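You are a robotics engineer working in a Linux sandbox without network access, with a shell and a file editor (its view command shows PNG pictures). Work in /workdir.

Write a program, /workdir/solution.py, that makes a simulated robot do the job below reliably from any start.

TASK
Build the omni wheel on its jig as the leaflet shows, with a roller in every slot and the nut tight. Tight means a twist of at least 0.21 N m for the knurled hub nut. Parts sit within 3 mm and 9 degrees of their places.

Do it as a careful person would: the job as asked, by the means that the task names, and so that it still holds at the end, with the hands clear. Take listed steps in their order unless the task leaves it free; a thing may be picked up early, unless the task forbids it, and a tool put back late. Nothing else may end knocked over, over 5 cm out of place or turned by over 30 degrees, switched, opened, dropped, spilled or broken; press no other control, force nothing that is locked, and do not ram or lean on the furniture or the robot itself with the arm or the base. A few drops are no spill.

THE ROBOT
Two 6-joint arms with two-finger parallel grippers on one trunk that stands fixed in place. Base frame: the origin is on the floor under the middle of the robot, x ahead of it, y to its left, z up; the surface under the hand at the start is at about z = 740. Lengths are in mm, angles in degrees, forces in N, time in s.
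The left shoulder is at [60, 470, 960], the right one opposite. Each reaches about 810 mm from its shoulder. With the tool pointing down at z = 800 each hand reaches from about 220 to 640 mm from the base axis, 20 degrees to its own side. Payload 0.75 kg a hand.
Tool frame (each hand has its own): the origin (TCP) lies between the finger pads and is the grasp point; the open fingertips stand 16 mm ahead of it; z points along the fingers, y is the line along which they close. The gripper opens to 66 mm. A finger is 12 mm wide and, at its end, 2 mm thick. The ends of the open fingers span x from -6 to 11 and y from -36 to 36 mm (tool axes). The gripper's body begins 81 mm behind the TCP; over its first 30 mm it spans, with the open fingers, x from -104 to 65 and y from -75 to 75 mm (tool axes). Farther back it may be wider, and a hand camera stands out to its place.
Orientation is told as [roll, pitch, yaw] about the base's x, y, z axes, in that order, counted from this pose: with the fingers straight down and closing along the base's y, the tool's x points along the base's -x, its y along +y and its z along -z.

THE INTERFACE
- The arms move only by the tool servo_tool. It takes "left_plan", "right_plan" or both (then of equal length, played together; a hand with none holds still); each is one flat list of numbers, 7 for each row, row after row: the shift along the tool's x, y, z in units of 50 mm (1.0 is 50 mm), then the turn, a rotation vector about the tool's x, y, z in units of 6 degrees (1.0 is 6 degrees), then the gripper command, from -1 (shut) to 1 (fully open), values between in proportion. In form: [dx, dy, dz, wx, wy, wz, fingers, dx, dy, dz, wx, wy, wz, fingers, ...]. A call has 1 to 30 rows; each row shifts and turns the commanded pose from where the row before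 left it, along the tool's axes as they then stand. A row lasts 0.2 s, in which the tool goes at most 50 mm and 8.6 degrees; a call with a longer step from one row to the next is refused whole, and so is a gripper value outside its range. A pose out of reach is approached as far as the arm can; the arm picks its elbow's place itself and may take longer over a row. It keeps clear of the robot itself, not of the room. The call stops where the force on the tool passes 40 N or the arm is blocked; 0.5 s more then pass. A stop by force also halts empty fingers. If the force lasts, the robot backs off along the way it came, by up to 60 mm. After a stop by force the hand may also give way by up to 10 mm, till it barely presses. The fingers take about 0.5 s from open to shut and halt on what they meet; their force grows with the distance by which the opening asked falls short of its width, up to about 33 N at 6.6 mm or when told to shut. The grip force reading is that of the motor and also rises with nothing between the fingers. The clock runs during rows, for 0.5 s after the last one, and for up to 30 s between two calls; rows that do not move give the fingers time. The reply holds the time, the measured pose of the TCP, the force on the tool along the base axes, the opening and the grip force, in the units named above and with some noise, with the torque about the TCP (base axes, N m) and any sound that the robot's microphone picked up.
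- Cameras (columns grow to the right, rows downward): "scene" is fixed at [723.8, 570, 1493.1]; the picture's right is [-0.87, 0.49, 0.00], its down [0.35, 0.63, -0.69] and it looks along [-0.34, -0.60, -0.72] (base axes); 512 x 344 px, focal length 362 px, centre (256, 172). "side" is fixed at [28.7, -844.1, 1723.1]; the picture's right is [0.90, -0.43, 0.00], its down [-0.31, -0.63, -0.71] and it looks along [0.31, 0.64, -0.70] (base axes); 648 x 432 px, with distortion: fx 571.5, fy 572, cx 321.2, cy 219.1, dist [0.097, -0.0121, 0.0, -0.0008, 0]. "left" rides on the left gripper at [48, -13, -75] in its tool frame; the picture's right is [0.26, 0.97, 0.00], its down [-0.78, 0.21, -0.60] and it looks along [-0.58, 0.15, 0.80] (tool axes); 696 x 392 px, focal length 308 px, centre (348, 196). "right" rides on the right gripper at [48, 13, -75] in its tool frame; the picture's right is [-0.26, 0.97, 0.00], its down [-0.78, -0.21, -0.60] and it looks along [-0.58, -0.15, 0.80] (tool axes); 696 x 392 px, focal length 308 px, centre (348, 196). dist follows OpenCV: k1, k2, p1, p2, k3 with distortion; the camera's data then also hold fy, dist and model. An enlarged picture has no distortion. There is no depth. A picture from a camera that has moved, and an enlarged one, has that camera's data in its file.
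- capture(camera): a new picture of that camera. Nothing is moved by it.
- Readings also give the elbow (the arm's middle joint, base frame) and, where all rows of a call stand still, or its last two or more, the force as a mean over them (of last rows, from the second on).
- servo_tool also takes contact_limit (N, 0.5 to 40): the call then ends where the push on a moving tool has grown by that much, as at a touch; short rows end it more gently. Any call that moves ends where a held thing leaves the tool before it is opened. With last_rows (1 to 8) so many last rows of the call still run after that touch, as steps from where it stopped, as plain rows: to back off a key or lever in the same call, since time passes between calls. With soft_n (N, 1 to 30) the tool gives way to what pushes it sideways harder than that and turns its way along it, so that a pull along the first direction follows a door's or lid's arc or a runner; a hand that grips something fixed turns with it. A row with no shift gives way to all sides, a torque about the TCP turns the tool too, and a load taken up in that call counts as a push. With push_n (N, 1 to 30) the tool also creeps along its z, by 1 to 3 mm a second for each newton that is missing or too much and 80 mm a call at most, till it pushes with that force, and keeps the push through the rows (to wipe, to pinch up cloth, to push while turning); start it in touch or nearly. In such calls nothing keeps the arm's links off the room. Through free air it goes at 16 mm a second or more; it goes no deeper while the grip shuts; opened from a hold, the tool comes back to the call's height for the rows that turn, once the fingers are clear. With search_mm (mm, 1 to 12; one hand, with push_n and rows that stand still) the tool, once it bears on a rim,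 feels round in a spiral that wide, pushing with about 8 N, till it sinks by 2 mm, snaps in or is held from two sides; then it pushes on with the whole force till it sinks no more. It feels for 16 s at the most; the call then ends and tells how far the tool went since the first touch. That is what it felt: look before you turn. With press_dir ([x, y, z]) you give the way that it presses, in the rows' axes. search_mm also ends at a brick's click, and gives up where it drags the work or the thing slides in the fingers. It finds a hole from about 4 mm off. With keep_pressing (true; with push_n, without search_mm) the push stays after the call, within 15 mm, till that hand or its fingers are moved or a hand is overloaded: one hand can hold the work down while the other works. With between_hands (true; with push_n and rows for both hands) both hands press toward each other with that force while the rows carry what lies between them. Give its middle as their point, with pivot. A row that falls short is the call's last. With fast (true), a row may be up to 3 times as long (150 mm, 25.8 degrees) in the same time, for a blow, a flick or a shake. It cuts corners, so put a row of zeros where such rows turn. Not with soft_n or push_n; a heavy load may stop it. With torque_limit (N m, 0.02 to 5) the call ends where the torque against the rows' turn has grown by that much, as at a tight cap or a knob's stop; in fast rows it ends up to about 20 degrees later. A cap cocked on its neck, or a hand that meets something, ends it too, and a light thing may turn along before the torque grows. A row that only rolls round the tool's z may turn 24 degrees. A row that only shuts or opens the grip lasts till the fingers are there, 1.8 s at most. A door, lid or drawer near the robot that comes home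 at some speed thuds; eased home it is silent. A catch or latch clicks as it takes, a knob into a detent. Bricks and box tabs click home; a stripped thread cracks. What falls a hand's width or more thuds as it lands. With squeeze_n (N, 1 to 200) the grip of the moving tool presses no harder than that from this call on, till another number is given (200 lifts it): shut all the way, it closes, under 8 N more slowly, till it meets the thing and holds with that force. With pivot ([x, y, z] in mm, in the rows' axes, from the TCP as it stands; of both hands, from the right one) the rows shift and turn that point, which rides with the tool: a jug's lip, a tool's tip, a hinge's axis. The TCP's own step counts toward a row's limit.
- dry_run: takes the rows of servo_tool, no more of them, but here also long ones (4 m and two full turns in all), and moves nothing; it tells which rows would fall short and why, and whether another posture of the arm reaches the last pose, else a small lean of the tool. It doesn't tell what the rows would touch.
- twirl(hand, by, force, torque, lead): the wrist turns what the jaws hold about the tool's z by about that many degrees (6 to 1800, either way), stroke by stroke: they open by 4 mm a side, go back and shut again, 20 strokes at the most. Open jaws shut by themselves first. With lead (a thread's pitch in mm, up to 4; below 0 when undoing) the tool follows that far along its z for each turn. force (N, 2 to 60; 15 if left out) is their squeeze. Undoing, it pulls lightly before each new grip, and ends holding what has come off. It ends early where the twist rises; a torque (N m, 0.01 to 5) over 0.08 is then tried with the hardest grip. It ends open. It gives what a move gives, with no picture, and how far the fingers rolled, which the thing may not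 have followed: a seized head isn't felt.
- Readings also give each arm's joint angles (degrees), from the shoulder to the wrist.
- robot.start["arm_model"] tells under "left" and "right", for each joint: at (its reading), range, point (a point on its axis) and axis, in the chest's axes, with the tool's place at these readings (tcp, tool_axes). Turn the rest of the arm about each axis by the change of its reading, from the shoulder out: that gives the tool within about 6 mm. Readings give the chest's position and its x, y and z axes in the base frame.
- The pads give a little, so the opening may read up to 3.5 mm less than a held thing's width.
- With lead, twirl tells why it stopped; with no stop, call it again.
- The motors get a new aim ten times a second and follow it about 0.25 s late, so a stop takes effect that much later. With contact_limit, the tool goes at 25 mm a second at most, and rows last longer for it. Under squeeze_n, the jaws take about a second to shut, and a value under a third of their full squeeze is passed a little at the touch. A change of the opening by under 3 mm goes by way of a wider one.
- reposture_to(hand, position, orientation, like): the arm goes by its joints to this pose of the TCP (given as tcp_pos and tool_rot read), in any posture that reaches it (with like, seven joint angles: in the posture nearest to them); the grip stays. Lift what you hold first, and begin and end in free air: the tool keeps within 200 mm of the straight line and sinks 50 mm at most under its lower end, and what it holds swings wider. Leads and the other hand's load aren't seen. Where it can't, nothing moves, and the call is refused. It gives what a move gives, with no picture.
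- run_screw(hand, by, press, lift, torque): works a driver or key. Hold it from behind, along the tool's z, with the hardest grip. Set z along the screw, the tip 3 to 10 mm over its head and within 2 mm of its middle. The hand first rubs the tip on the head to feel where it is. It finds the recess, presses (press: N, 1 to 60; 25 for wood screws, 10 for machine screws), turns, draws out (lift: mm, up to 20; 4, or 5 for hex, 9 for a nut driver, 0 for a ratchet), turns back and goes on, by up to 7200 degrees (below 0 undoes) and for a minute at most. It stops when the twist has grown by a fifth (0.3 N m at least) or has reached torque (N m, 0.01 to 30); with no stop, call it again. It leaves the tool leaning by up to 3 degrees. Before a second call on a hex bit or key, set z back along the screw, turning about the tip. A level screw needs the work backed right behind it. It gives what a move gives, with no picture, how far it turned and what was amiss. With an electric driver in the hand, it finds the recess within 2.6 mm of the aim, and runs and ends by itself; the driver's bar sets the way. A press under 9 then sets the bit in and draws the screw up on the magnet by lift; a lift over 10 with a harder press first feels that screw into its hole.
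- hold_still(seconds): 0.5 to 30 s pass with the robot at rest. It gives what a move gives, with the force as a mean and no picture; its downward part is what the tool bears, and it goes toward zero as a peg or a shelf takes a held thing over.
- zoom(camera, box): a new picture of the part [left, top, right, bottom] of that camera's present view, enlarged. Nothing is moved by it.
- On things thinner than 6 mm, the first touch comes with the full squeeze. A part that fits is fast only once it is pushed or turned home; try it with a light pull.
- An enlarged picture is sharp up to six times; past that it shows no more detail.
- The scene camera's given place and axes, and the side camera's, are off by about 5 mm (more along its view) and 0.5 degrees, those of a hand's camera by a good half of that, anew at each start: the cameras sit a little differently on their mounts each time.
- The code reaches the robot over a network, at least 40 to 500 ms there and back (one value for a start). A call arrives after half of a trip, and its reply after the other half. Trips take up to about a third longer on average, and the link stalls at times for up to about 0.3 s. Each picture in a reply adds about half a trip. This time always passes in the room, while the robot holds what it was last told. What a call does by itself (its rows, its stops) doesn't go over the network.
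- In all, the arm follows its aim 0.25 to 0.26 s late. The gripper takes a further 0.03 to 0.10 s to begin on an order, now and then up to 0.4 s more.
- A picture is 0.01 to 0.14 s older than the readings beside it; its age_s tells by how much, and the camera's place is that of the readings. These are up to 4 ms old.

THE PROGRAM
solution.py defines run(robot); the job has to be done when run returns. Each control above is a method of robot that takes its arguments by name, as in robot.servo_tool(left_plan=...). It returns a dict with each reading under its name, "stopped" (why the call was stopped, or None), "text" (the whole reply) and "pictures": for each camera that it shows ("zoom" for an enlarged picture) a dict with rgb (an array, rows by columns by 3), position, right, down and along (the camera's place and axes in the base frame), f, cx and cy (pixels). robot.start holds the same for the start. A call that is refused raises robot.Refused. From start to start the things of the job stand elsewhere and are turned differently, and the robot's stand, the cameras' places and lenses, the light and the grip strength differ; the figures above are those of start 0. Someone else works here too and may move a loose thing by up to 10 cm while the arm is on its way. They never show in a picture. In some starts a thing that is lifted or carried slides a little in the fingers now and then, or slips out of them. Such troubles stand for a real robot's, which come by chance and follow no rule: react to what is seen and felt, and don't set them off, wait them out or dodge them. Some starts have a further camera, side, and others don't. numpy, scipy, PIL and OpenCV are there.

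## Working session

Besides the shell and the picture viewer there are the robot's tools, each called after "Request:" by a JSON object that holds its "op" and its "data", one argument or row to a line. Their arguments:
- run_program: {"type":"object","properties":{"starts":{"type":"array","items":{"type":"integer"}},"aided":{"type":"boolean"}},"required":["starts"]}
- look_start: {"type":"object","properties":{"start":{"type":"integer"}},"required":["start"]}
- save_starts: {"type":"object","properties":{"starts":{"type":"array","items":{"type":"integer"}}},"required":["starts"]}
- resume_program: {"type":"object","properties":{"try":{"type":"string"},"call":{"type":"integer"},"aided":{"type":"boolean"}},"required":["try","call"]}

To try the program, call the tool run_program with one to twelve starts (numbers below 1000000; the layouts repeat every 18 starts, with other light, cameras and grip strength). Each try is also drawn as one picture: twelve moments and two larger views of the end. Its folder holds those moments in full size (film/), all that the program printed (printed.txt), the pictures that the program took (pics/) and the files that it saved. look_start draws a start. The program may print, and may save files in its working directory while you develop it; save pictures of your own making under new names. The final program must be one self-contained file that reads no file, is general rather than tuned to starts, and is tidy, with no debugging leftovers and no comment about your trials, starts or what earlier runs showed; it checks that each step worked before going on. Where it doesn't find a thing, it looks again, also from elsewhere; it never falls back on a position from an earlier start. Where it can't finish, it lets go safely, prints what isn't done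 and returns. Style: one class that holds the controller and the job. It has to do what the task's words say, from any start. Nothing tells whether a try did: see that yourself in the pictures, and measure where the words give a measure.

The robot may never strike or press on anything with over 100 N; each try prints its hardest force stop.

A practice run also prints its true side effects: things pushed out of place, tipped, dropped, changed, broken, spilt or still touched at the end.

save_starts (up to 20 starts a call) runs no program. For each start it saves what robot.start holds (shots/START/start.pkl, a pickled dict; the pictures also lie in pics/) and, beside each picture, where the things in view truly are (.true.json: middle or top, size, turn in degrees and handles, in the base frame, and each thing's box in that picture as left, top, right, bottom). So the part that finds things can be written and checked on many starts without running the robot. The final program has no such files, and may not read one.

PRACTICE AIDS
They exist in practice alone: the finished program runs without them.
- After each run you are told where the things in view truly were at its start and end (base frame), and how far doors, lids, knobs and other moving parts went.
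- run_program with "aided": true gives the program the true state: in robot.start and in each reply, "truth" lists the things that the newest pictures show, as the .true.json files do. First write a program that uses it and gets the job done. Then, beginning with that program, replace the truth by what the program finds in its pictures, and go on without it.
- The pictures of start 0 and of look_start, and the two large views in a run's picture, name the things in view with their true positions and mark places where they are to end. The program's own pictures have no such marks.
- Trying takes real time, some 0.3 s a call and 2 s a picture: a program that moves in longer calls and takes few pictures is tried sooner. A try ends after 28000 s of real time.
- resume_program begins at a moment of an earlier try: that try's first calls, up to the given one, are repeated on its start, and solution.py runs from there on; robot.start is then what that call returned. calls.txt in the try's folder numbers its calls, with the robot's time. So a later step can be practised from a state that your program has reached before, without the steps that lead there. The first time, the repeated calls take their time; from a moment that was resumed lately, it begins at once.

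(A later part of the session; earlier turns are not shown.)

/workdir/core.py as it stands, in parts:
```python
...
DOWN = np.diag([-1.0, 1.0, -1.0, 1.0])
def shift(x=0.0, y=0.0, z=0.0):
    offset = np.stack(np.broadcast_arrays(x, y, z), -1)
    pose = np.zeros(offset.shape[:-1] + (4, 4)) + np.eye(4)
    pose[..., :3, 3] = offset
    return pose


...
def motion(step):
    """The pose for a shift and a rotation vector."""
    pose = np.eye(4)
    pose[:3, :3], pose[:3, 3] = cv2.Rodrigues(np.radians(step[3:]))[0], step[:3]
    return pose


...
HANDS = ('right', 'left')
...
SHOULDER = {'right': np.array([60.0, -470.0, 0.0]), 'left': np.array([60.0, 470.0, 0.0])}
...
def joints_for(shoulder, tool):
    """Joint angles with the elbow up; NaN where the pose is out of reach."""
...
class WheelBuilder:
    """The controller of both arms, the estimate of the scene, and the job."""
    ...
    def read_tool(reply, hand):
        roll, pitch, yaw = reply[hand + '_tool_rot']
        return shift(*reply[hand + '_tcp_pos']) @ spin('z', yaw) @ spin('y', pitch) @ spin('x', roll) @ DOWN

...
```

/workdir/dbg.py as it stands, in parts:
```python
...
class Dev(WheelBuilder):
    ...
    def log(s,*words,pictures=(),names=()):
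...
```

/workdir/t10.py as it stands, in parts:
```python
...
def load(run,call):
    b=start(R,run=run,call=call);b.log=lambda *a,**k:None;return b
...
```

```bash
cd /workdir; grep -v -E "settle|refine|recognise" runs/021_start7/log.txt | cut -c1-215 | sed 's/; the commanded pose is now the measured one//' | head -150
```

```text
18 checkpoint hub
18 plan right hub 6.29 4.00 0.00 30.00 [29.76 49.47 75.10 45.88 37.40 -77.76]
20 locate hub 0.77 0.65 0.48 [535.14 -90.98 -0.00]
22 locate hub 0.71 1.00 0.46 [534.81 -91.07 -0.00]
27 grasp [0.55 0.11 0.48 0.17 0.26 0.12]
28 shut 15.50 12.10
32 in hand 0.69 [0.14 -0.10 -1.75 -0.05 0.68 -0.13] 0.32
37 gate 8.30 0.47 [2.08 -0.16 0.75 -0.21 0.12 -0.18] [-6.10 -7.20 2.30]
37 down 0.47 [0.75 -0.17 -1.13 -0.21 0.12 -0.18]
41 sits hub 0.82 [-0.24 0.28 0.08] 0.26
41 checkpoint collar
41 plan right collar 6.38 4.00 0.00 44.00 [66.53 56.83 61.71 -34.47 64.69 103.27]
43 locate collar 0.89 0.92 0.89 [376.62 -3.41 0.00]
45 locate collar 0.88 1.00 0.81 [376.31 -3.58 -0.00]
50 grasp [0.08 -0.23 0.12 0.37 0.71 0.12]
51 shut 28.30 12.50
52 SETBACK the right arm was stopped: stopped in row 5 (right hand): the held thing left the tool
56 checkpoint collar
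62 plan right collar 6.38 4.00 0.00 44.00 [66.68 58.55 58.14 -33.96 66.31 102.29]
64 locate collar 0.87 0.72 0.93 [377.84 3.52 -0.00]
66 locate collar 0.89 1.00 0.81 [377.67 3.43 -0.01]
70 grasp [-1.25 1.00 -1.03 -0.97 0.31 -0.17]
71 shut 28.80 12.30
75 in hand 0.84 [1.08 0.04 0.16 0.74 0.34 -0.03] 0.38
78 gate 20.30 15.08 [-0.41 0.32 -0.65 -0.23 -0.08 0.48] [1.20 2.00 2.70]
79 down -0.16 [0.25 0.13 0.04 -0.27 -0.08 0.45]
83 sits collar 0.85 [0.84 0.41 -1.58] 0.16
83 checkpoint nut
83 plan right nut 6.18 4.00 0.00 44.00 [60.56 59.91 59.81 -46.58 62.71 104.70]
85 locate nut 0.64 0.90 0.93 [459.01 -37.07 -0.00]
87 locate nut 0.85 1.00 0.96 [459.16 -37.16 -0.00]
90 grasp [-0.79 0.67 -0.49 -0.18 0.05 -0.15]
91 shut 28.60 16.30
95 in hand 0.85 [1.13 0.08 1.62 0.44 0.21 -0.13] 0.38
100 gate 5 4.26 [-3.69 -0.84 -2.21 0.43 -1.59 -0.10] [5.10 3.50 4.50]
103 in hand 0.80 [1.71 -0.08 1.48 -0.40 -3.22 -0.50] 0.38
106 gate 5 0.06 [0.53 0.05 -0.59 -0.19 -0.24 -0.15] [-8.10 -4.60 1.90]
106 down 0.06 [0.53 0.05 -0.59 -0.19 -0.24 -0.15]
108 started 0.19
109 stroke 50.84 -25.16 48.00
113 nut 61.50 61.87 [-0.17 -0.06 0.30 -0.17 -0.24 -0.94]
115 grip [-0.15 -0.43 1.52] 27.70 32.80 0.08
116 turn0 head -23.58 e [1.17 -0.37 1.42] yaw 1.58 F [-7.20 -11.50 4.80] M 0.07 [-0.10 -0.03 0.11] w 26.90 32.90  
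120 nut 61.61 61.62 [-0.10 -0.07 0.30 -0.13 -0.18 -2.04]
122 grip [0.00 0.43 0.73] 26.80 32.90 0.11
123 turn1 head -25.20 e [1.66 -1.04 0.63] yaw -0.04 F [-6.70 -12.40 2.30] M 0.05 [0.02 0.04 0.10] w 26.10 33.50  
127 nut 61.35 61.31 [-0.05 -0.09 0.31 -0.13 -0.22 -2.39]
129 grip [0.10 0.23 1.97] 27.90 33.10 0.04
130 turn2 head -23.88 e [2.16 -1.02 1.92] yaw 1.27 F [-8.50 -13.30 2.80] M 0.13 [-0.15 -0.12 0.19] w 27.90 32.60  
133 grip [1.34 -0.30 0.12] 27.30 32.60 -0.04
134 turn3 head -24.73 e [1.89 -2.44 0.23] yaw 0.43 F [-7.40 -12.00 3.50] M 0.10 [-0.08 -0.11 0.16] w 27.20 32.40  
138 nut 60.79 60.82 [-0.01 -0.09 0.31 -0.11 -0.23 -2.49]
140 grip [-1.12 -0.10 -2.35] 26.20 32.90 -0.03
141 turn4 head -24.99 e [0.99 -1.12 0.06] yaw 0.17 F [-7.90 -11.50 1.60] M 0.13 [-0.04 -0.11 0.17] w 26.20 33.30  
146 grip [-0.79 0.54 -1.89] 26.60 33.10 0.14
147 turn5 head -25.36 e [0.76 -1.07 0.21] yaw -0.21 F [-8.10 -11.30 2.40] M 0.12 [0.08 -0.05 0.16] w 26.50 32.80  
151 grip [-0.04 -0.44 -0.45] 28.10 32.80 0.04
152 turn6 head -24.13 e [1.20 -0.91 0.68] yaw 1.03 F [-8.90 -12.60 2.70] M 0.14 [-0.17 -0.12 0.18] w 28.10 33.30  
155 grip [-0.05 0.03 0.86] 27.70 32.80 0.06
156 turn7 head -24.41 e [1.03 -1.07 0.49] yaw 0.75 F [-8.20 -12.20 3.40] M 0.05 [-0.02 -0.09 0.09] w 26.90 32.80  
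160 nut 59.77 59.78 [0.02 -0.11 0.31 -0.09 -0.24 -2.95]
162 grip [-0.01 -0.02 0.52] 27.90 33.20 -0.00
163 turn8 head -24.15 e [1.60 -0.96 0.61] yaw 1.01 F [-8.90 -13.80 3.90] M 0.01 [-0.02 -0.08 0.07] w 26.60 33.10  
167 grip [-2.00 0.67 -0.59] 26.80 33.50 -0.01
168 turn9 head -24.53 e [0.88 0.38 0.14] yaw 0.63 F [-7.10 -11.70 2.00] M 0.15 [0.03 -0.12 0.18] w 26.80 32.30  
172 grip [0.33 0.05 -1.19] 26.50 32.80 0.07
173 turn10 head -23.96 e [1.97 -1.05 0.17] yaw 1.20 F [-7.80 -13.20 3.40] M 0.11 [-0.12 -0.08 0.17] w 26.80 32.80  
177 grip [-0.27 1.31 1.43] 26.70 33.10 -0.10
178 turn11 head -23.99 e [0.92 -1.54 1.00] yaw 1.17 F [-8.00 -11.80 4.20] M -0.02 [-0.01 -0.08 0.03] w 26.70 33.40  
182 nut 58.74 58.75 [0.03 -0.12 0.32 -0.07 -0.25 -2.81]
183 grip [-0.49 -0.08 -1.02] 26.50 33.10 -0.01
184 turn12 head -24.65 e [1.05 -0.71 0.60] yaw 0.51 F [-5.50 -10.50 2.50] M 0.11 [0.12 -0.13 0.14] w 26.10 33.00  
188 grip [0.80 0.02 0.73] 27.90 33.30 -0.01
189 turn13 head -23.68 e [1.43 -1.89 0.49] yaw 1.47 F [-8.40 -11.90 4.10] M 0.11 [-0.16 -0.03 0.16] w 27.90 33.00  
192 grip [0.82 -0.51 -0.11] 26.90 33.10 0.04
193 turn14 head -24.61 e [1.25 -1.36 0.03] yaw 0.55 F [-5.90 -10.30 2.50] M 0.06 [-0.08 -0.09 0.10] w 27.10 32.90  
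196 grip [1.48 -0.85 1.08] 28.10 33.20 0.03
197 turn15 head -24.27 e [1.36 -2.40 0.67] yaw 0.89 F [-8.10 -12.10 3.20] M 0.10 [-0.10 -0.14 0.16] w 28.10 33.00  
201 nut 57.70 57.72 [0.05 -0.13 0.32 -0.07 -0.26 -2.80]
203 grip [0.43 0.92 1.77] 27.10 33.10 0.03
204 turn16 head -23.51 e [1.30 -0.63 1.56] yaw 1.65 F [-6.40 -10.70 4.10] M 0.13 [-0.05 -0.11 0.17] w 26.50 32.40  
207 grip [-0.46 -0.32 -0.44] 28.00 32.80 0.00
208 turn17 head -24.82 e [1.34 -1.19 0.60] yaw 0.34 F [-9.70 -13.90 3.60] M -0.02 [0.02 -0.04 0.04] w 28.00 33.70  
212 grip [-1.10 0.96 -0.12] 26.80 33.40 -0.02
213 turn18 head -24.07 e [0.76 -0.67 0.35] yaw 1.09 F [-8.80 -13.00 2.40] M 0.12 [-0.11 -0.08 0.16] w 26.60 33.10  
216 grip [-0.11 -0.51 0.01] 27.90 33.20 -0.02
217 turn19 head -24.66 e [1.68 -1.30 0.73] yaw 0.49 F [-9.20 -12.40 3.00] M 0.11 [-0.07 -0.02 0.16] w 28.20 32.90  
221 nut 56.67 56.72 [0.05 -0.16 0.30 -0.11 -0.22 -2.83]
223 grip [0.29 1.49 0.55] 26.80 32.90 -0.10
224 turn20 head -23.86 e [1.77 -0.75 1.08] yaw 1.30 F [-7.90 -11.80 4.20] M 0.13 [-0.12 -0.12 0.18] w 26.60 32.70  
227 grip [-0.43 -0.32 -0.07] 28.20 32.30 -0.06
228 turn21 head -24.91 e [1.03 -1.52 0.67] yaw 0.25 F [-7.10 -11.90 2.60] M 0.05 [-0.01 -0.04 0.09] w 28.20 32.60  
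232 grip [0.33 -0.20 -0.16] 27.50 32.60 -0.00
233 turn22 head -24.84 e [1.74 -1.78 0.76] yaw 0.32 F [-9.10 -12.60 1.90] M 0.07 [-0.06 -0.06 0.13] w 26.60 32.80  
237 grip [-0.51 0.04 -0.25] 28.20 33.50 -0.09
238 turn23 head -24.53 e [1.38 -0.62 0.32] yaw 0.63 F [-1.70 -4.90 2.60] M 0.13 [-0.10 0.01 0.15] w 28.00 32.90  
242 nut 55.67 55.60 [0.06 -0.17 0.30 -0.06 -0.25 -3.09]
244 grip [0.22 -0.64 0.61] 27.60 32.90 0.02
245 turn24 head -23.86 e [1.04 -0.79 0.91] yaw 1.30 F [-7.10 -11.80 3.80] M 0.12 [-0.10 -0.04 0.16] w 27.40 32.70  
248 grip [-0.03 1.11 1.27] 26.70 32.90 -0.07
249 turn25 head -24.77 e [1.63 -1.29 1.08] yaw 0.39 F [-6.60 -11.30 2.90] M 0.11 [0.00 -0.20 0.16] w 25.90 32.80  
253 grip [0.02 -0.07 -0.75] 27.90 32.60 -0.02
254 turn26 head -24.81 e [1.52 -2.03 0.53] yaw 0.35 F [-8.20 -12.20 2.90] M 0.10 [-0.11 -0.08 0.16] w 27.90 32.80  
258 grip [-1.26 1.01 0.05] 27.00 32.80 0.00
259 turn27 head -24.85 e [0.58 -0.85 0.31] yaw 0.31 F [-7.40 -11.90 1.30] M 0.09 [0.02 -0.17 0.12] w 26.70 33.00  
263 nut 54.55 54.60 [0.05 -0.19 0.29 -0.02 -0.27 -2.82]
265 grip [0.34 -0.59 -0.06] 28.20 33.20 0.01
266 turn28 head -24.06 e [1.05 -1.51 0.44] yaw 1.10 F [-7.30 -13.60 2.60] M 0.12 [-0.13 -0.14 0.17] w 28.00 33.30  
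270 nut 54.34 54.35 [0.06 -0.19 0.30 -0.01 -0.26 -2.92]
271 grip [1.20 -0.15 0.27] 27.60 32.90 -0.10
272 turn29 head -25.01 e [2.08 -1.86 1.08] yaw 0.15 F [-7.00 -11.70 2.10] M 0.11 [-0.05 -0.14 0.17] w 26.70 33.00  
276 nut 54.09 54.08 [0.08 -0.21 0.29 0.04 -0.27 -3.08]
279 grip [-0.84 0.01 -0.85] 27.90 32.90 0.01
280 turn30 head -24.71 e [0.48 -1.17 0.54] yaw 0.45 F [-7.20 -11.20 2.70] M 0.11 [0.00 -0.05 0.15] w 27.90 32.40  
284 nut 53.82 53.84 [0.08 -0.21 0.29 0.04 -0.29 -3.23]
285 grip [0.21 -0.15 -1.18] 27.60 32.80 -0.08
286 turn31 head -24.82 e [1.64 -1.37 0.94] yaw 0.34 F [-7.80 -11.10 2.50] M 0.10 [-0.01 -0.10 0.15] w 27.10 33.70  
290 nut 53.57 53.55 [0.09 -0.21 0.29 0.06 -0.29 -3.29]
291 grip [0.55 -0.43 -0.55] 28.10 33.30 -0.04
292 turn32 head -24.59 e [1.44 -1.68 0.49] yaw 0.57 F [-7.30 -12.50 2.10] M 0.18 [-0.14 -0.11 0.23] w 28.10 32.60  
296 nut 53.29 53.29 [0.08 -0.21 0.29 0.05 -0.29 -2.98]
297 grip [0.09 -0.06 0.20] 27.10 33.30 -0.07
298 turn33 head -24.92 e [1.57 -1.42 0.66] yaw 0.24 F [-8.30 -11.40 2.20] M 0.13 [-0.05 -0.13 0.18] w 26.80 33.30  
302 nut 53.03 53.02 [0.09 -0.20 0.29 0.09 -0.29 -3.11]
303 grip [-0.03 0.17 0.34] 28.00 32.80 0.03
304 turn34 head -24.49 e [0.18 -1.27 0.55] yaw 0.67 F [-7.60 -11.90 1.60] M 0.10 [-0.03 -0.13 0.13] w 28.00 33.20  
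308 nut 52.76 52.73 [0.08 -0.21 0.28 0.10 -0.28 -3.18]
309 grip [-0.20 -0.28 0.31] 27.30 33.70 0.05
310 turn35 head -24.53 e [1.22 -1.07 0.51] yaw 0.63 F [-7.00 -13.20 2.40] M 0.17 [-0.06 -0.13 0.22] w 26.90 33.10  
314 nut 52.47 52.56 [0.09 -0.24 0.27 0.13 -0.30 -3.19]
316 grip [0.41 -0.76 -0.41] 28.00 33.00 -0.09
317 turn36 head -2.98 e [2.92 0.55 2.61] yaw -0.01 F [4.60 5.70 -1.80] M -0.08 [-0.10 0.05 -0.10] w 24.80 33.00 stopped in row 12 (right hand): the torque grew by the amount asked; the commanded pose is now the meas
321 nut 52.37 52.53 [0.10 -0.23 0.27 0.10 -0.29 -2.30]
324 grip [0.35 0.05 1.51] 27.50 33.00 -0.18
325 turn37 head 25.32 e [1.33 2.25 3.07] yaw -0.00 F [-4.30 -2.10 0.10] M -0.01 [0.09 -0.15 -0.02] w 25.00 33.20 stopped in row 7 (right hand): the torque grew by the amount asked; the commanded pose is now the meas
326 checkpoint home
329 nut 52.44 52.31 [0.12 -0.21 0.28 0.01 -0.30 -1.90]
335 grip [-0.38 -0.27 -0.14] 27.10 32.80 -0.02
336 undo0 head -2.50 e [1.46 0.52 0.23] yaw -0.35 F [6.40 8.50 -0.30] M -0.07 [0.01 -0.04 -0.09] w 27.00 33.40  
337 undo1 head 2.07 e [1.53 0.73 0.33] yaw -0.77 F [8.60 11.30 -0.50] M -0.25 [-0.02 -0.04 -0.27] w 26.50 32.60  
338 undo2 head 6.91 e [2.11 0.81 0.90] yaw -0.93 F [6.10 8.00 -0.40] M -0.12 [0.09 -0.08 -0.14] w 26.30 33.20  
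339 undo3 head 12.31 e [2.21 0.48 1.26] yaw -0.53 F [10.20 10.80 0.40] M -0.21 [-0.05 0.04 -0.23] w 26.10 33.60  
340 undo4 head 17.19 e [1.78 -0.00 1.36] yaw -0.65 F [7.50 7.60 -0.90] M -0.13 [0.18 -0.12 -0.14] w 26.10 33.20  
341 undo5 head 22.00 e [1.67 -0.23 1.12] yaw -0.84 F [-10.00 -6.00 3.90] M -0.14 [-0.02 0.00 -0.13] w 26.10 33.00  
342 undo6 head 27.72 e [1.48 0.23 1.13] yaw -0.12 F [-8.70 -6.00 3.70] M -0.17 [-0.09 -0.03 -0.17] w 26.10 33.50  
343 undo7 head 32.73 e [1.58 0.63 0.80] yaw -0.11 F [-8.00 -4.70 3.00] M -0.14 [-0.01 -0.13 -0.14] w 26.10 32.90  
344 undo8 head 37.79 e [1.57 0.81 0.81] yaw -0.04 F [-6.90 -4.70 2.10] M -0.11 [0.03 -0.17 -0.11] w 26.10 32.90  
345 undo9 head 42.92 e [1.64 1.16 0.66] yaw 0.08 F [-8.80 -5.40 1.90] M -0.13 [0.09 -0.09 -0.14] w 26.10 32.50  
349 nut 52.31 52.55 [0.08 -0.21 0.28 0.09 -0.26 -0.95]
351 grip [0.09 0.94 -0.31] 28.00 32.90 -0.02
```

```bash
cd /workdir; f(){ grep -v -E "settle|refine|recognise" runs/021_start$1/log.txt | sed -E 's/; the commanded pose is now the measured one//; s/stopped in row ([0-9]+) \([a-z]+ hand\): the/STOP\1/; s/ by the amount asked//; s/ \[[-0-9. ]+\] w / w /' | cut -c1-150; }; f 7 | sed -n '151,$p' | grep -v " grip "; for s in 3 5 6 8 34; do echo == $s; f $s | grep -E "STOP|SETB|stroke|home|limit|started" | head -12; done
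```

```text
352 redo0 head 38.34 e [0.32 1.27 0.59] yaw 0.50 F [10.30 6.60 -5.50] M 0.11 w 28.00 32.80  
353 redo1 head 33.17 e [0.34 0.74 0.40] yaw 0.33 F [9.30 5.50 -3.90] M 0.15 w 28.00 33.30  
354 redo2 head 28.26 e [0.57 0.65 0.46] yaw 0.42 F [10.30 5.90 -4.60] M 0.14 w 28.00 33.00  
355 redo3 head 23.45 e [1.07 0.72 0.63] yaw 0.61 F [9.20 5.30 -4.30] M 0.16 w 28.00 33.30  
356 redo4 head 18.22 e [1.04 0.61 0.78] yaw 0.38 F [9.20 6.50 -3.00] M 0.16 w 27.60 33.10  
357 redo5 head 13.08 e [0.54 0.86 1.50] yaw 0.24 F [-2.70 -3.40 -3.50] M -0.00 w 26.20 33.10  
358 redo6 head 7.84 e [1.70 1.94 1.74] yaw -0.00 F [-3.30 -4.70 2.70] M 0.10 w 26.20 33.30  
359 redo7 head 2.34 e [1.49 1.57 1.51] yaw -0.51 F [-7.40 -8.70 2.90] M 0.17 w 25.60 33.30  
360 redo8 head -2.70 e [1.31 1.34 1.57] yaw -0.55 F [-6.60 -7.70 2.10] M 0.18 w 25.40 33.80  
361 redo9 head -7.81 e [1.21 1.09 1.55] yaw -0.65 F [-7.50 -10.00 3.10] M 0.30 w 25.40 32.70  
362 redo10 head -12.58 e [1.58 0.81 1.51] yaw -0.42 F [-6.40 -9.90 3.40] M 0.41 w 25.40 32.60  
363 redo11 head -17.68 e [2.15 0.83 1.71] yaw -0.52 F [-5.90 -9.30 2.00] M 0.37 w 25.40 33.00  
364 redo12 head -21.95 e [2.77 0.21 1.69] yaw 0.21 F [-6.90 -12.60 3.60] M 0.40 w 25.40 33.20  
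365 redo13 head -27.52 e [3.64 -0.70 1.77] yaw -0.36 F [-7.80 -11.60 1.80] M 0.14 w 25.30 33.00  
369 nut 52.55 52.54 [0.10 -0.22 0.28 0.07 -0.28 -1.38]
372 over0 head 38.32 e [0.52 0.62 0.50] yaw 0.47 F [10.60 7.30 0.20] M 0.17 w 26.80 32.40  
373 over1 head 33.58 e [0.50 0.87 0.92] yaw 0.73 F [11.80 8.00 1.10] M 0.23 w 26.90 33.50  
374 over2 head 28.39 e [0.62 1.14 1.52] yaw 0.55 F [10.10 5.80 -0.60] M 0.07 w 25.90 33.10  
375 over3 head 23.48 e [0.65 1.71 2.08] yaw 0.64 F [9.20 5.60 0.80] M 0.27 w 25.50 33.60  
376 over4 head 18.34 e [0.86 1.90 2.55] yaw 0.49 F [6.90 3.80 0.50] M 0.16 w 25.10 32.90  
377 over5 head 13.27 e [1.22 1.56 2.87] yaw 0.42 F [-3.50 -5.40 2.10] M 0.30 w 24.60 32.90  
378 over6 head 8.05 e [1.41 1.61 3.29] yaw 0.20 F [-5.10 -7.70 4.00] M 0.39 w 24.80 33.00  
379 over7 head 2.74 e [1.76 2.01 3.66] yaw -0.11 F [-3.10 -6.00 2.90] M 0.30 w 23.80 33.40  
380 over8 head -2.10 e [2.03 1.77 3.99] yaw 0.06 F [-3.70 -6.60 3.70] M 0.30 w 23.40 33.50  
381 over9 head -6.80 e [2.19 1.63 4.34] yaw 0.35 F [-4.80 -7.60 1.70] M 0.56 w 23.10 32.90  
382 over10 head -11.58 e [2.70 1.25 4.51] yaw 0.58 F [-4.60 -8.50 3.00] M 0.66 w 23.00 33.20  
383 over11 head -16.99 e [3.21 1.45 5.58] yaw 0.17 F [-5.60 -9.30 3.30] M 0.27 w 20.50 33.40  
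387 nut 52.54 52.54 [0.13 -0.20 0.29 0.04 -0.27 -0.59]
390 over0 head 33.15 e [0.08 0.69 0.87] yaw 0.30 F [11.70 8.10 0.70] M 0.07 w 27.30 32.80  
391 over1 head 23.06 e [1.18 1.73 1.85] yaw 0.22 F [9.60 6.50 0.20] M 0.10 w 26.30 33.50  
392 over2 head 13.10 e [0.83 1.43 2.85] yaw 0.25 F [6.70 5.20 -0.50] M 0.12 w 25.20 33.20  
393 over3 head 3.09 e [1.76 1.18 3.41] yaw 0.25 F [-5.60 -8.80 3.40] M 0.42 w 25.10 33.10  
394 over4 head -7.37 e [2.88 1.43 4.53] yaw -0.21 F [-1.40 -2.50 1.70] M 0.23 w 23.90 32.90  
395 over5 head -16.96 e [3.64 0.67 4.88] yaw 0.20 F [-3.70 -7.60 2.40] M 0.68 w 23.00 33.00  
399 nut 52.54 52.18 [0.16 -0.17 0.30 -0.05 -0.33 -0.20]
403 undo0 head -12.72 e [-0.28 0.59 0.56] yaw -0.56 F [7.60 9.70 -4.40] M -0.25 w 27.90 32.50  
404 undo1 head -7.94 e [-0.23 0.09 0.28] yaw -0.78 F [3.60 4.60 -4.00] M -0.17 w 27.90 32.70  
405 undo2 head -3.01 e [0.15 0.13 0.63] yaw -0.86 F [8.00 9.70 -5.60] M -0.09 w 27.20 32.40  
406 undo3 head 1.91 e [0.64 0.30 0.82] yaw -0.93 F [8.30 10.40 -3.60] M -0.22 w 26.90 32.80  
407 undo4 head 7.04 e [1.12 0.13 1.07] yaw -0.81 F [6.20 6.90 -3.90] M -0.15 w 26.10 32.70  
408 undo5 head 12.24 e [1.36 -0.18 1.85] yaw -0.60 F [3.20 5.40 -5.00] M -0.26 w 25.80 33.00  
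409 undo6 head 17.01 e [2.40 -0.16 1.89] yaw -0.83 F [-7.20 -5.00 3.60] M -0.32 w 25.60 33.10  
410 undo7 head 22.49 e [2.43 0.33 2.26] yaw -0.35 F [-6.60 -3.30 3.00] M -0.36 w 24.90 33.40  
411 undo8 head 27.66 e [2.41 1.36 2.08] yaw -0.18 F [-7.90 -4.60 3.40] M -0.29 w 24.80 32.50  
412 undo9 head 32.44 e [1.13 0.75 2.14] yaw -0.39 F [-8.10 -3.90 3.70] M -0.40 w 25.00 32.80  
413 undo10 head 37.05 e [0.72 1.42 2.38] yaw -0.79 F [-9.50 -3.90 5.00] M -0.49 w 24.60 33.10  
414 undo11 head 42.16 e [0.68 1.93 2.24] yaw -0.68 F [-10.30 -4.70 3.50] M -0.39 w 24.60 32.70  
418 nut 52.18 52.24 [0.15 -0.09 0.30 -0.14 -0.43 0.55]
420 undo0 head -7.72 e [0.67 0.47 0.41] yaw -0.56 F [8.10 10.50 -5.30] M -0.22 w 26.90 33.40  
421 undo1 head 1.82 e [1.45 0.25 1.83] yaw -1.02 F [8.40 11.30 -4.30] M -0.35 w 25.90 32.90  
422 undo2 head 12.41 e [2.10 0.19 2.43] yaw -0.43 F [11.00 11.30 -5.20] M -0.26 w 25.20 32.80  
423 undo3 head 22.15 e [2.01 0.03 2.81] yaw -0.69 F [-7.90 -5.30 4.60] M -0.30 w 24.70 32.70  
424 undo4 head 32.11 e [1.77 0.73 2.61] yaw -0.74 F [-6.70 -3.90 3.10] M -0.19 w 24.60 33.20  
425 undo5 head 42.86 e [0.84 0.88 2.92] yaw 0.02 F [-9.00 -5.40 4.00] M -0.12 w 24.50 33.40  
428 nut 52.24 52.54 [0.11 -0.06 0.30 -0.11 -0.37 0.53]
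429 checkpoint end, cpu 60.57
== 3
93 started 0.14
94 stroke -35.26 -112.26 48.00
309 turn35 head -89.61 e [0.93 -1.95 2.35] yaw -0.01 F [5.50 -2.70 -0.80] M -0.01 w 25.80 33.20 STOP13 torque grew 
320 turn36 head -60.71 e [2.22 -0.80 2.49] yaw -0.00 F [-1.60 2.90 0.70] M -0.05 w 25.70 33.40 STOP7 torque grew 
321 checkpoint home
388 over3 head -83.48 e [1.61 -0.88 0.11] yaw 0.01 F [5.10 -2.80 -0.90] M -0.06 w 0.00 24.90 STOP6 held thing left the tool 
411 SETBACK the fingers do not take the nut
414 stroke -34.74 -110.74 46.00
452 SETBACK the fingers do not take the nut
455 stroke -34.93 -111.93 46.00
486 SETBACK the fingers do not take the nut
489 stroke -35.28 -112.28 46.00
== 5
97 started 0.14
98 stroke -34.19 -110.19 50.00
321 turn37 head -93.48 e [0.27 -3.38 3.86] yaw -0.00 F [7.80 -5.10 0.40] M -0.06 w 24.80 25.90 STOP14 torque grew 
339 turn38 head -77.71 e [4.94 9.20 0.91] yaw 0.01 F [9.30 -6.60 -4.10] M -0.16 w 0.10 20.10 STOP12 held thing left the tool 
340 checkpoint home
366 SETBACK the fingers do not take the nut
369 stroke -34.74 -109.74 48.00
403 SETBACK the fingers do not take the nut
406 stroke -32.38 -109.38 48.00
433 SETBACK the fingers do not take the nut
436 stroke -32.54 -107.54 48.00
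466 SETBACK the fingers do not take the nut
== 6
97 started 0.18
98 stroke -34.90 -110.90 46.00
327 turn35 head -90.18 e [0.99 -1.42 1.67] yaw -0.00 F [6.40 -4.40 0.90] M -0.03 w 25.50 32.90 STOP13 torque grew 
367 SETBACK the fingers do not take the nut
370 stroke -32.28 -108.28 46.00
410 SETBACK the fingers do not take the nut
413 stroke -32.15 -108.15 46.00
453 SETBACK the fingers do not take the nut
456 stroke -32.35 -109.35 46.00
496 SETBACK the fingers do not take the nut
499 stroke -33.29 -110.29 46.00
539 SETBACK the fingers do not take the nut
== 8
114 started 0.22
115 stroke 51.55 -24.45 46.00
332 turn35 head 21.89 e [1.80 1.62 1.04] yaw 0.00 F [-3.10 -1.90 0.40] M -0.02 w 26.20 32.90 STOP8 torque grew 
372 SETBACK the fingers do not take the nut
375 stroke 54.23 -23.77 48.00
410 SETBACK the fingers do not take the nut
413 stroke 53.30 -22.70 48.00
447 SETBACK the fingers do not take the nut
450 stroke 52.02 -22.98 48.00
480 SETBACK the fingers do not take the nut
483 stroke 51.80 -23.20 48.00
516 SETBACK the fingers do not take the nut
== 34
46 SETBACK the collar is no longer where it was
102 started 0.16
103 stroke 52.31 -25.69 46.00
299 turn34 head -8.83 e [5.72 2.19 6.89] yaw -0.00 F [5.60 8.20 -0.80] M -0.03 w 0.00 15.60 STOP14 held thing left the tool 
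330 SETBACK the fingers do not take the nut
333 stroke 55.34 -21.66 46.00
358 SETBACK the fingers do not take the nut
361 stroke 55.17 -21.83 46.00
386 SETBACK the fingers do not take the nut
389 stroke 53.72 -21.28 46.00
416 SETBACK the fingers do not take the nut
```

```bash
cd /workdir; f(){ grep -v -E "recognise" runs/021_start$1/log.txt | sed -E 's/; the commanded pose is now the measured one//; s/stopped in row ([0-9]+) \([a-z]+ hand\): the/STOP\1/; s/ by the amount asked//; s/ \[[-0-9. ]+\] w / w /' | cut -c1-140 | awk -v a=$2 -v b=$3 '$1>=a && $1<=b' | grep -v settle; echo; }; f 6 318 342; f 8 324 348; f 34 285 306; f 5 312 340; f 3 302 388 | grep -v -E "refine"
```

```text
318 grip [-0.22 0.33 -0.36] 28.40 32.70 0.11
319 turn34 head -110.24 e [-0.22 -0.25 -0.24] yaw 0.67 F [-11.60 6.50 3.00] M 0.10 w 28.00 33.10  
323 refine {jig:0.63 hub:0.85 nut:0.91}
323 nut 52.34 52.40 [-0.37 -0.35 0.64 -0.03 -0.58 -3.41]
326 grip [0.87 -0.88 0.04] 28.00 33.30 0.09
327 turn35 head -90.18 e [0.99 -1.42 1.67] yaw -0.00 F [6.40 -4.40 0.90] M -0.03 w 25.50 32.90 STOP13 torque grew 
331 refine {jig:0.63 hub:0.79 nut:0.86}
331 nut 52.20 52.46 [-0.36 -0.35 0.66 -0.05 -0.50 -2.78]
337 grip [5.59 -0.60 11.16] 0.00 26.20 -0.02
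340 refine {jig:0.60 hub:0.13 nut:0.16}
340 nut 52.46 54.63 [-0.35 -0.32 0.69 0.00 -0.48 -2.79]

324 refine {jig:0.64 hub:0.89 nut:0.87}
324 nut 52.72 52.70 [-0.33 0.67 0.60 -0.51 -0.41 -3.06]
325 grip [-0.34 -1.13 -2.19] 27.80 33.10 -0.03
326 turn34 head -24.89 e [1.62 -0.62 1.02] yaw -0.45 F [-7.00 -10.60 3.30] M 0.18 w 27.90 32.80  
330 refine {jig:0.63 hub:0.89 nut:0.89}
330 nut 52.44 52.46 [-0.34 0.70 0.60 -0.50 -0.41 -2.92]
331 grip [0.10 0.23 -2.58] 27.20 32.60 -0.03
332 turn35 head 21.89 e [1.80 1.62 1.04] yaw 0.00 F [-3.10 -1.90 0.40] M -0.02 w 26.20 32.90 STOP8 torque grew 
336 refine {jig:0.70 hub:0.86 nut:0.89}
336 nut 52.35 52.47 [-0.30 0.72 0.60 -0.53 -0.37 -2.29]
342 grip [-2.31 5.54 10.43] 0.00 24.10 0.01
345 refine {jig:0.65 hub:0.13 nut:0.15}
345 nut 52.47 55.34 [-0.32 0.72 0.64 -0.64 -0.42 -2.33]

285 grip [0.04 0.62 -0.84] 28.30 21.10 0.04
286 turn32 head -26.70 e [1.95 -0.09 0.94] yaw -1.01 F [-5.00 -8.00 2.00] M 0.13 w 28.30 20.80  
290 refine {jig:0.66 hub:0.88 nut:0.92}
290 nut 52.67 52.69 [0.19 -0.34 0.27 0.06 -0.23 -2.64]
291 grip [0.24 0.50 0.56] 28.30 20.70 -0.04
292 turn33 head -26.35 e [1.82 -0.37 0.35] yaw -0.66 F [-6.90 -11.50 1.50] M 0.20 w 27.00 20.60  
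296 refine {jig:0.66 hub:0.85 nut:0.92}
296 nut 52.42 52.47 [0.19 -0.37 0.26 0.06 -0.23 -3.16]
298 grip [-0.82 -0.10 -0.47] 28.40 21.10 -0.00
299 turn34 head -8.83 e [5.72 2.19 6.89] yaw -0.00 F [5.60 8.20 -0.80] M -0.03 w 0.00 15.60 STOP14 held thing left the tool 
303 refine {jig:0.64 hub:0.13 nut:0.08}
303 nut 52.26 54.83 [0.18 -0.35 0.28 0.00 -0.21 -3.16]

313 refine {jig:0.71 hub:0.70 nut:0.90}
313 nut 52.45 52.56 [0.49 0.28 -0.32 -0.32 -0.62 -2.29]
314 grip [1.15 -0.11 0.52] 28.00 25.70 0.02
315 turn36 head -111.42 e [-2.66 -7.67 5.28] yaw -1.23 F [-13.20 6.50 3.40] M -0.01 w 19.10 26.10  
319 refine {jig:0.71 hub:0.78 nut:0.91}
319 nut 52.29 52.62 [0.53 0.27 -0.35 -0.36 -0.63 -1.11]
320 grip [0.05 -0.76 0.03] 28.10 25.90 0.05
321 turn37 head -93.48 e [0.27 -3.38 3.86] yaw -0.00 F [7.80 -5.10 0.40] M -0.06 w 24.80 25.90 STOP14 torque grew 
325 refine {jig:0.65 hub:0.83 nut:0.92}
325 nut 52.42 52.77 [0.52 0.20 -0.35 -0.32 -0.60 -0.62]
331 grip [2.45 -1.06 10.46] 24.70 26.00 -0.01
334 refine {jig:0.56 hub:0.81 nut:0.92}
334 nut 52.77 52.75 [0.50 0.26 -0.33 -0.37 -0.61 0.13]
338 grip [-0.35 -0.17 2.20] 28.30 25.90 0.05
339 turn38 head -77.71 e [4.94 9.20 0.91] yaw 0.01 F [9.30 -6.60 -4.10] M -0.16 w 0.10 20.10 STOP12 held thing left the tool 
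340 checkpoint home

305 nut 52.48 52.53 [-0.03 -0.13 0.02 -0.48 -0.85 -3.44]
308 grip [-0.10 -0.16 -1.53] 27.90 33.10 0.04
309 turn35 head -89.61 e [0.93 -1.95 2.35] yaw -0.01 F [5.50 -2.70 -0.80] M -0.01 w 25.80 33.20 STOP13 torque grew 
313 nut 52.34 52.58 [-0.02 -0.16 0.04 -0.45 -0.77 -2.94]
319 grip [-1.02 1.24 -0.68] 28.00 32.80 0.03
320 turn36 head -60.71 e [2.22 -0.80 2.49] yaw -0.00 F [-1.60 2.90 0.70] M -0.05 w 25.70 33.40 STOP7 torque grew 
321 checkpoint home
324 nut 52.49 52.52 [-0.01 -0.19 0.05 -0.51 -0.78 -2.33]
328 grip [-0.41 -0.37 1.37] 27.80 32.50 0.07
329 undo0 head -89.52 e [-0.21 -1.27 0.51] yaw -0.74 F [10.10 -6.90 -0.20] M -0.07 w 27.80 33.00  
330 undo1 head -84.66 e [-0.35 -1.69 0.87] yaw -0.88 F [11.30 -7.10 0.00] M -0.22 w 27.70 33.10  
331 undo2 head -78.92 e [0.50 -1.17 1.78] yaw -0.16 F [9.50 -6.00 0.10] M -0.03 w 26.10 33.00  
332 undo3 head -73.91 e [0.13 -1.77 1.94] yaw -0.13 F [6.00 -4.20 -0.80] M -0.10 w 25.70 32.70  
333 undo4 head -68.86 e [0.31 -1.75 2.89] yaw -0.09 F [5.50 -4.50 -0.30] M -0.08 w 25.20 33.50  
334 undo5 head -63.94 e [0.85 -2.52 2.93] yaw -0.16 F [-5.10 8.20 5.40] M -0.29 w 25.20 32.70  
335 undo6 head -58.50 e [0.76 -2.91 2.94] yaw 0.28 F [-4.40 7.00 3.30] M -0.30 w 25.00 33.30  
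336 undo7 head -54.13 e [1.50 -2.27 3.06] yaw -0.36 F [-5.30 7.70 4.70] M -0.25 w 25.00 33.30  
337 undo8 head -48.70 e [1.83 -2.01 2.99] yaw 0.07 F [-3.50 7.20 3.20] M -0.18 w 25.00 33.30  
338 undo9 head -43.36 e [1.76 -1.75 2.85] yaw 0.41 F [-5.60 7.30 3.60] M -0.14 w 25.00 32.70  
342 nut 52.52 52.43 [-0.04 -0.21 0.03 -0.54 -0.83 -1.13]
344 grip [0.27 -0.42 0.74] 27.80 33.10 0.01
345 redo0 head -47.67 e [1.30 -0.79 0.72] yaw 1.10 F [7.50 -10.00 -4.40] M 0.14 w 27.80 32.90  
346 redo1 head -52.18 e [0.75 -0.47 0.93] yaw 1.59 F [4.30 -5.50 -3.80] M 0.19 w 27.80 32.70  
347 redo2 head -58.31 e [0.31 -0.22 1.03] yaw 0.46 F [6.90 -9.70 -6.20] M 0.24 w 27.80 33.00  
348 redo3 head -62.76 e [1.13 -0.94 0.86] yaw 1.01 F [5.00 -8.70 -4.20] M 0.19 w 27.20 32.80  
349 redo4 head -68.17 e [0.97 -0.78 1.58] yaw 0.60 F [8.00 -9.60 -5.60] M 0.15 w 26.90 33.10  
350 redo5 head -73.31 e [1.06 -0.28 1.97] yaw 0.45 F [6.60 -7.10 -3.70] M 0.23 w 26.80 33.20  
351 redo6 head -78.46 e [1.52 -1.09 1.99] yaw 0.31 F [-9.60 5.80 3.60] M 0.25 w 26.20 32.90  
352 redo7 head -83.62 e [1.56 -1.48 1.93] yaw 0.14 F [-7.80 3.70 2.00] M 0.33 w 26.10 32.80  
353 redo8 head -88.49 e [1.18 -1.98 1.90] yaw 0.27 F [-7.30 3.00 3.50] M 0.37 w 26.00 33.40  
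354 redo9 head -93.58 e [0.89 -2.78 2.09] yaw 0.17 F [-7.20 3.40 2.30] M 0.40 w 25.50 32.50  
355 redo10 head -98.74 e [1.01 -3.86 2.34] yaw 0.01 F [-9.10 4.40 3.10] M 0.30 w 25.00 33.20  
356 redo11 head -103.65 e [0.03 -4.44 2.60] yaw 0.10 F [-8.70 4.50 1.70] M 0.35 w 25.10 33.10  
357 redo12 head -108.50 e [0.10 -4.66 3.11] yaw 0.26 F [-10.40 5.50 2.50] M 0.33 w 24.90 33.20  
358 redo13 head -113.43 e [-0.10 -5.67 3.24] yaw 0.33 F [-9.00 2.60 1.90] M 0.35 w 24.30 33.40  
362 nut 52.43 52.43 [-0.07 -0.23 0.02 -0.57 -0.86 -1.55]
366 grip [1.58 -1.14 1.02] 26.00 32.70 0.02
367 over0 head -48.32 e [1.62 -0.88 0.73] yaw 0.45 F [7.20 -10.50 -4.50] M 0.14 w 26.00 33.10  
368 over1 head -52.74 e [2.29 -0.96 0.94] yaw 1.03 F [7.40 -9.40 -5.90] M 0.17 w 26.30 33.00  
369 over2 head -57.25 e [2.80 -0.46 1.54] yaw 1.52 F [9.40 -11.60 -4.70] M 0.15 w 25.70 32.30  
370 over3 head -63.28 e [2.33 -0.56 2.28] yaw 0.48 F [8.90 -12.00 -5.30] M 0.29 w 25.10 32.70  
371 over4 head -68.12 e [2.68 -1.01 2.61] yaw 0.64 F [4.50 -8.00 -4.10] M 0.15 w 24.60 33.30  
372 over5 head -73.13 e [1.99 -0.78 3.00] yaw 0.64 F [8.00 -8.70 -4.00] M 0.25 w 24.30 32.70  
373 over6 head -78.35 e [1.29 -1.13 3.48] yaw 0.40 F [-6.70 2.00 3.00] M 0.17 w 24.20 33.40  
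374 over7 head -83.26 e [2.21 -2.42 3.59] yaw 0.50 F [-7.20 4.20 3.30] M 0.26 w 23.30 32.90  
375 over8 head -88.33 e [2.07 -2.77 3.88] yaw 0.42 F [-6.10 2.40 3.20] M 0.30 w 23.70 32.70  
376 over9 head -93.09 e [2.04 -3.51 4.32] yaw 0.66 F [-6.70 3.10 3.30] M 0.51 w 22.80 33.10  
377 over10 head -98.33 e [2.61 -3.78 5.27] yaw 0.42 F [-7.20 3.80 4.10] M 0.23 w 20.70 32.70  
378 over11 head -103.41 e [2.36 -4.41 6.12] yaw 0.34 F [-9.20 4.50 3.40] M 0.36 w 19.00 33.10  
382 nut 52.43 52.27 [-0.12 -0.27 0.00 -0.55 -0.90 -0.82]
384 grip [0.82 -0.51 -0.32] 26.50 33.50 -0.05
385 over0 head -52.69 e [1.29 -0.78 0.59] yaw 1.08 F [6.60 -9.70 -0.10] M 0.24 w 26.20 33.40  
386 over1 head -62.36 e [1.99 -0.53 1.95] yaw 1.41 F [7.40 -10.80 0.00] M 0.23 w 25.50 33.40  
387 over2 head -72.83 e [0.04 0.09 2.81] yaw 0.95 F [-4.20 3.20 0.20] M 0.21 w 24.70 32.90  
388 over3 head -83.48 e [1.61 -0.88 0.11] yaw 0.01 F [5.10 -2.80 -0.90] M -0.06 w 0.00 24.90 STOP6 held thing left the tool 
```

```bash
cd /workdir; cat > /tmp/a.py <<'EOF'
import sys;sys.path.insert(0,'/workdir')
from dbg import *
for run,lo,hi in (('021_start6',325,337),('021_start8',331,342),('021_start7',316,336),('021_start7',51,56)):
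    st,L=pickle.load(open(f'/workdir/runs/{run}/log.pkl','rb'))
    aim={h:None for h in HANDS};print(run)
    for n,k,a,r in L:
        if k=='reposture_to':
            T=shift(*a['position']);T[:3,:3]=Rotation.from_euler('xyz',a['orientation'],degrees=True).as_matrix();aim[a['hand']]=T@DOWN
        if k!='servo_tool': continue
        h='left' if 'left_plan' in a else 'right'
        rows=np.reshape(a[h+'_plan'],(-1,7))
        for row in rows: aim[h]=aim[h]@motion(row[:6]*[50,50,50,6,6,6])
        T=WheelBuilder.read_tool(r,h)
        if r['stopped']: aim[h]=T
        if lo<=n<=hi:
            sh=np.array([0,0,960])+SHOULDER[h]
            print(n,h,len(rows),'t',r['time_s'],'pos',T[:3,3],'meas-aim',T[:3,3]-aim[h][:3,3],'dq',joints_for(sh,T)-joints_for(sh,aim[h]),'w',r[h+'_width'],'STOP' if r['stopped'] else '')
st,L=pickle.load(open(f'/workdir/runs/021_start6/log.pkl','rb'))
print([r['text'] for n,k,a,r in L if n==327][0][:900])
EOF
python3 /tmp/a.py
```

```text
021_start6
325 left 2 t 664.8 pos [563.9  -5.7 823.2] meas-aim [  1.8    3.18 -11.84] dq [ 0.29  1.32 -0.61 -0.13  0.07  0.13] w 39.7 
326 left 4 t 666.5 pos [564.   -5.8 823. ] meas-aim [  1.9    3.08 -12.04] dq [ 0.32  1.31 -0.55 -0.15 -0.08  0.14] w 28.0 
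327 left 18 t 670.6 pos [564.2  -6.3 823.4] meas-aim [0. 0. 0.] dq [0. 0. 0. 0. 0. 0.] w 25.5 STOP
328 left 2 t 672.7 pos [563.6  -8.  824.2] meas-aim [-0.6 -1.7  0.8] dq [-0.15  0.05 -0.22  0.1   0.02 -0.1 ] w 39.8 
329 left 10 t 675.4 pos [564.7  -6.6 843.8] meas-aim [1.09 3.83 4.44] dq [ 0.22 -0.95  1.08  0.35 -0.02 -0.05] w 39.8 
332 left 4 t 678.3 pos [565.7  -5.7 840.4] meas-aim [-1.8   0.13  3.96] dq [-0.26 -0.76  1.01  1.06 -0.   -0.74] w 39.8 
333 left 4 t 679.7 pos [564.8  -4.1 835.8] meas-aim [-0.42 -0.33  5.79] dq [-0.17 -0.41 -0.2   0.1   0.72  0.18] w 39.8 
334 left 3 t 681.0 pos [564.7  -4.5 836. ] meas-aim [-1.35  1.25  4.7 ] dq [-0.19 -0.62  0.36  0.29  0.82 -0.18] w 39.8 
335 left 3 t 682.2 pos [565.6  -6.8 836.4] meas-aim [ 0.03 -0.87  7.74] dq [-0.16 -0.76  0.37  0.8   0.08 -0.42] w 39.8 
336 left 3 t 683.5 pos [564.5  -4.5 829.5] meas-aim [-0.69  0.82  4.73] dq [-0.19 -0.73  0.86  1.2   0.12 -1.19] w 39.8 
337 left 4 t 685.1 pos [568.5  -5.2 834. ] meas-aim [3.31 0.12 9.23] dq [ 0.08 -0.81  0.54  1.64 -0.54 -0.9 ] w 0.0 
021_start8
331 right 4 t 633.0 pos [569.3   2.1 822.3] meas-aim [ -5.38   3.22 -18.34] dq [ 0.55  2.08 -1.29 -1.06  0.51  1.37] w 27.2 
332 right 18 t 637.0 pos [570.8   2.3 822.6] meas-aim [0. 0. 0.] dq [0. 0. 0. 0. 0. 0.] w 26.2 STOP
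333 right 2 t 638.2 pos [570.1   1.7 822.2] meas-aim [-0.7 -0.6 -0.4] dq [-0.08 -0.04 -0.03  0.43  0.54 -0.36] w 40.3 
334 right 7 t 640.2 pos [572.2   1.1 845.9] meas-aim [-2.4   1.91  4.27] dq [ 0.14 -0.44  0.17  0.35  0.38 -0.41] w 40.3 
337 right 4 t 643.0 pos [572.9   3.1 846. ] meas-aim [ 3.55 -0.89  7.06] dq [-0.3  -0.27 -0.52  0.23  0.25 -0.4 ] w 40.3 
338 right 4 t 644.4 pos [570.8   3.7 842. ] meas-aim [3.43 0.62 8.84] dq [-0.3   0.   -1.31  0.34  0.86 -0.23] w 40.3 
339 right 4 t 645.8 pos [569.3   2.6 835. ] meas-aim [2.08 0.12 5.24] dq [-0.19  0.12 -1.14 -0.2   0.89  0.21] w 40.3 
340 right 3 t 647.0 pos [570.5   2.8 835.2] meas-aim [3.19 0.6  8.07] dq [-0.21 -0.14 -0.95  0.19  0.51 -0.41] w 40.3 
341 right 3 t 648.3 pos [569.2   2.4 832.7] meas-aim [2.25 0.61 8.64] dq [-0.18 -0.34 -0.7   0.2   0.59 -0.36] w 40.3 
342 right 4 t 649.9 pos [566.9   6.9 835.1] meas-aim [-0.05  5.11 11.04] dq [ 0.25 -0.46 -0.72  0.45  0.27 -0.39] w 0.0 
021_start7
316 right 4 t 765.4 pos [570.9  -1.1 824.2] meas-aim [-5.21  0.35  1.07] dq [ 0.17 -1.03  1.92  1.05 -0.24 -1.04] w 28.0 
317 right 18 t 771.8 pos [574.9  -4.  822.2] meas-aim [0. 0. 0.] dq [0. 0. 0. 0. 0. 0.] w 24.8 STOP
318 right 2 t 773.3 pos [574.5  -4.7 821.2] meas-aim [-0.4 -0.7 -1. ] dq [-0.03  0.04 -0.09  0.78  0.31 -0.72] w 39.9 
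319 right 10 t 776.2 pos [572.3   1.3 827.6] meas-aim [-3.68  2.33  4.25] dq [ 0.23 -0.49  0.13 -0.1   0.69 -0.04] w 39.9 
322 right 2 t 779.7 pos [571.    2.5 826. ] meas-aim [-4.52  3.55  3.55] dq [ 0.39 -0.36 -0.03 -0.24  0.67 -0.11] w 39.9 
323 right 2 t 781.0 pos [570.9   0.5 826.3] meas-aim [ -5.5    2.09 -11.8 ] dq [ 0.28  1.2  -0.43  0.11  0.69 -0.13] w 39.9 
324 right 4 t 782.9 pos [570.8   0.1 826.4] meas-aim [ -5.6    1.69 -11.7 ] dq [ 0.25  1.18 -0.46 -0.02  0.84 -0.1 ] w 27.5 
325 right 18 t 786.3 pos [572.7   0.7 826.1] meas-aim [0. 0. 0.] dq [0. 0. 0. 0. 0. 0.] w 25.0 STOP
326 right 2 t 788.6 pos [572.4   0.7 825.9] meas-aim [-0.3  0.  -0.2] dq [-0.02 -0.01  0.05  0.39  0.06 -0.86] w 39.9 
327 right 7 t 790.9 pos [575.5  -3.1 821.9] meas-aim [ 2.63 -2.69  3.36] dq [-0.28 -0.27 -0.15  0.39  0.43 -0.42] w 39.9 
330 right 2 t 794.5 pos [574.4  -4.5 820.7] meas-aim [  1.9   -4.39 -11.9 ] dq [-0.3   1.26 -0.58  0.18  0.45 -0.36] w 39.9 
331 right 2 t 795.8 pos [574.2  -4.3 821. ] meas-aim [  2.54  -4.37 -11.54] dq [-0.44  1.16 -0.38  0.26 -0.07 -0.43] w 39.9 
332 right 2 t 797.1 pos [574.   -3.8 821. ] meas-aim [  2.96  -3.97 -11.27] dq [-0.42  1.24 -0.48 -0.07 -0.12 -0.04] w 39.9 
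333 right 2 t 798.4 pos [573.5  -3.4 821.2] meas-aim [  3.03  -3.54 -10.72] dq [-0.44  1.2  -0.51  0.16 -0.23 -0.31] w 39.9 
334 right 2 t 799.7 pos [571.3  -5.2 819. ] meas-aim [  1.23  -5.11 -12.57] dq [-0.28  1.24 -0.53  0.43  0.74 -0.29] w 39.9 
335 right 4 t 801.6 pos [571.6  -4.3 820.2] meas-aim [  1.53  -4.21 -11.37] dq [-0.23  1.22 -0.6   0.05  0.63 -0.3 ] w 27.1 
336 right 5 t 803.5 pos [573.7  -3.7 820.2] meas-aim [ -1.37   0.71 -11.48] dq [ 0.21  1.39 -0.87  0.05  0.52  0.09] w 27.0 
021_start7
51 right 4 t 107.8 pos [373.6  -4.7 759.7] meas-aim [ -1.26  -6.19 -10.1 ] dq [-0.19  0.81  0.4   0.27  0.21 -0.26] w 28.3 
52 right 5 t 110.4 pos [374.   -2.8 787.2] meas-aim [0. 0. 0.] dq [0. 0. 0. 0. 0. 0.] w 2.9 STOP
53 right 3 t 111.8 pos [373.6  -3.8 787.4] meas-aim [-0.4 -1.   0.2] dq [ 0.    0.09 -0.22  0.12  0.55 -0.02] w 0.0 
54 right 2 t 114.6 pos [373.5  -3.7 787.4] meas-aim [-0.5 -0.9  0.2] dq [-0.02  0.01 -0.09  0.19  0.39 -0.05] w 26.2 
55 right 9 t 117.3 pos [375.6   0.4 842. ] meas-aim [ -1.43  -4.03 -13.6 ] dq [ 0.03  1.44 -0.05 -0.12  0.53  0.4 ] w 26.2 
56 left 3 t 118.8 pos [542.3 138.8 926.8] meas-aim [ -2.81   1.06 -13.44] dq [-0.11  1.06  0.29  0.48  0.29 -0.43] w 66.2 
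time_s: 670.6
left_tcp_pos: [564.2, -6.3, 823.4]
left_tool_rot: [-0.3, -46.4, -62.6]
left_contact_force: [6.4, -4.4, 0.9]
left_wrist_torque: [0.12, 0.13, -0.05]
left_width: 25.5
left_grip_force: 32.9
left_joint angles: [38.4, 56.4, 0.0, 56.2, 38.0, 29.3, -51.7]
left_elbow: [281.2, 292.0, 1073.8]
right_tcp_pos: [539.5, -139.6, 921.9]
right_tool_rot: [2.0, -34.8, 74.9]
right_contact_force: [-0.4, -0.5, 0.6]
right_wrist_torque: [-0.03, -0.05, 0.02]
right_width: 66.0
right_grip_force: 0.1
right_joint angles: [25.6, 34.6, 0.0, 72.4, 33.6, 55.2, -65.2]
right_elbow: [257.1, -374.5, 1170.6]
left joints allow a turn about the tool's z of: [120.0, -220.0]
chest position: [-0.2, -0.0, 960.0]
chest axes: [[1.0, 0.0, 0.0001], [0.0, 1.0, 0.0], [-0.0001, 0.0, 1.0]]
stopped in row 13 (left hand): the torque grew by the amount asked; the commanded pose is now the measured one
```

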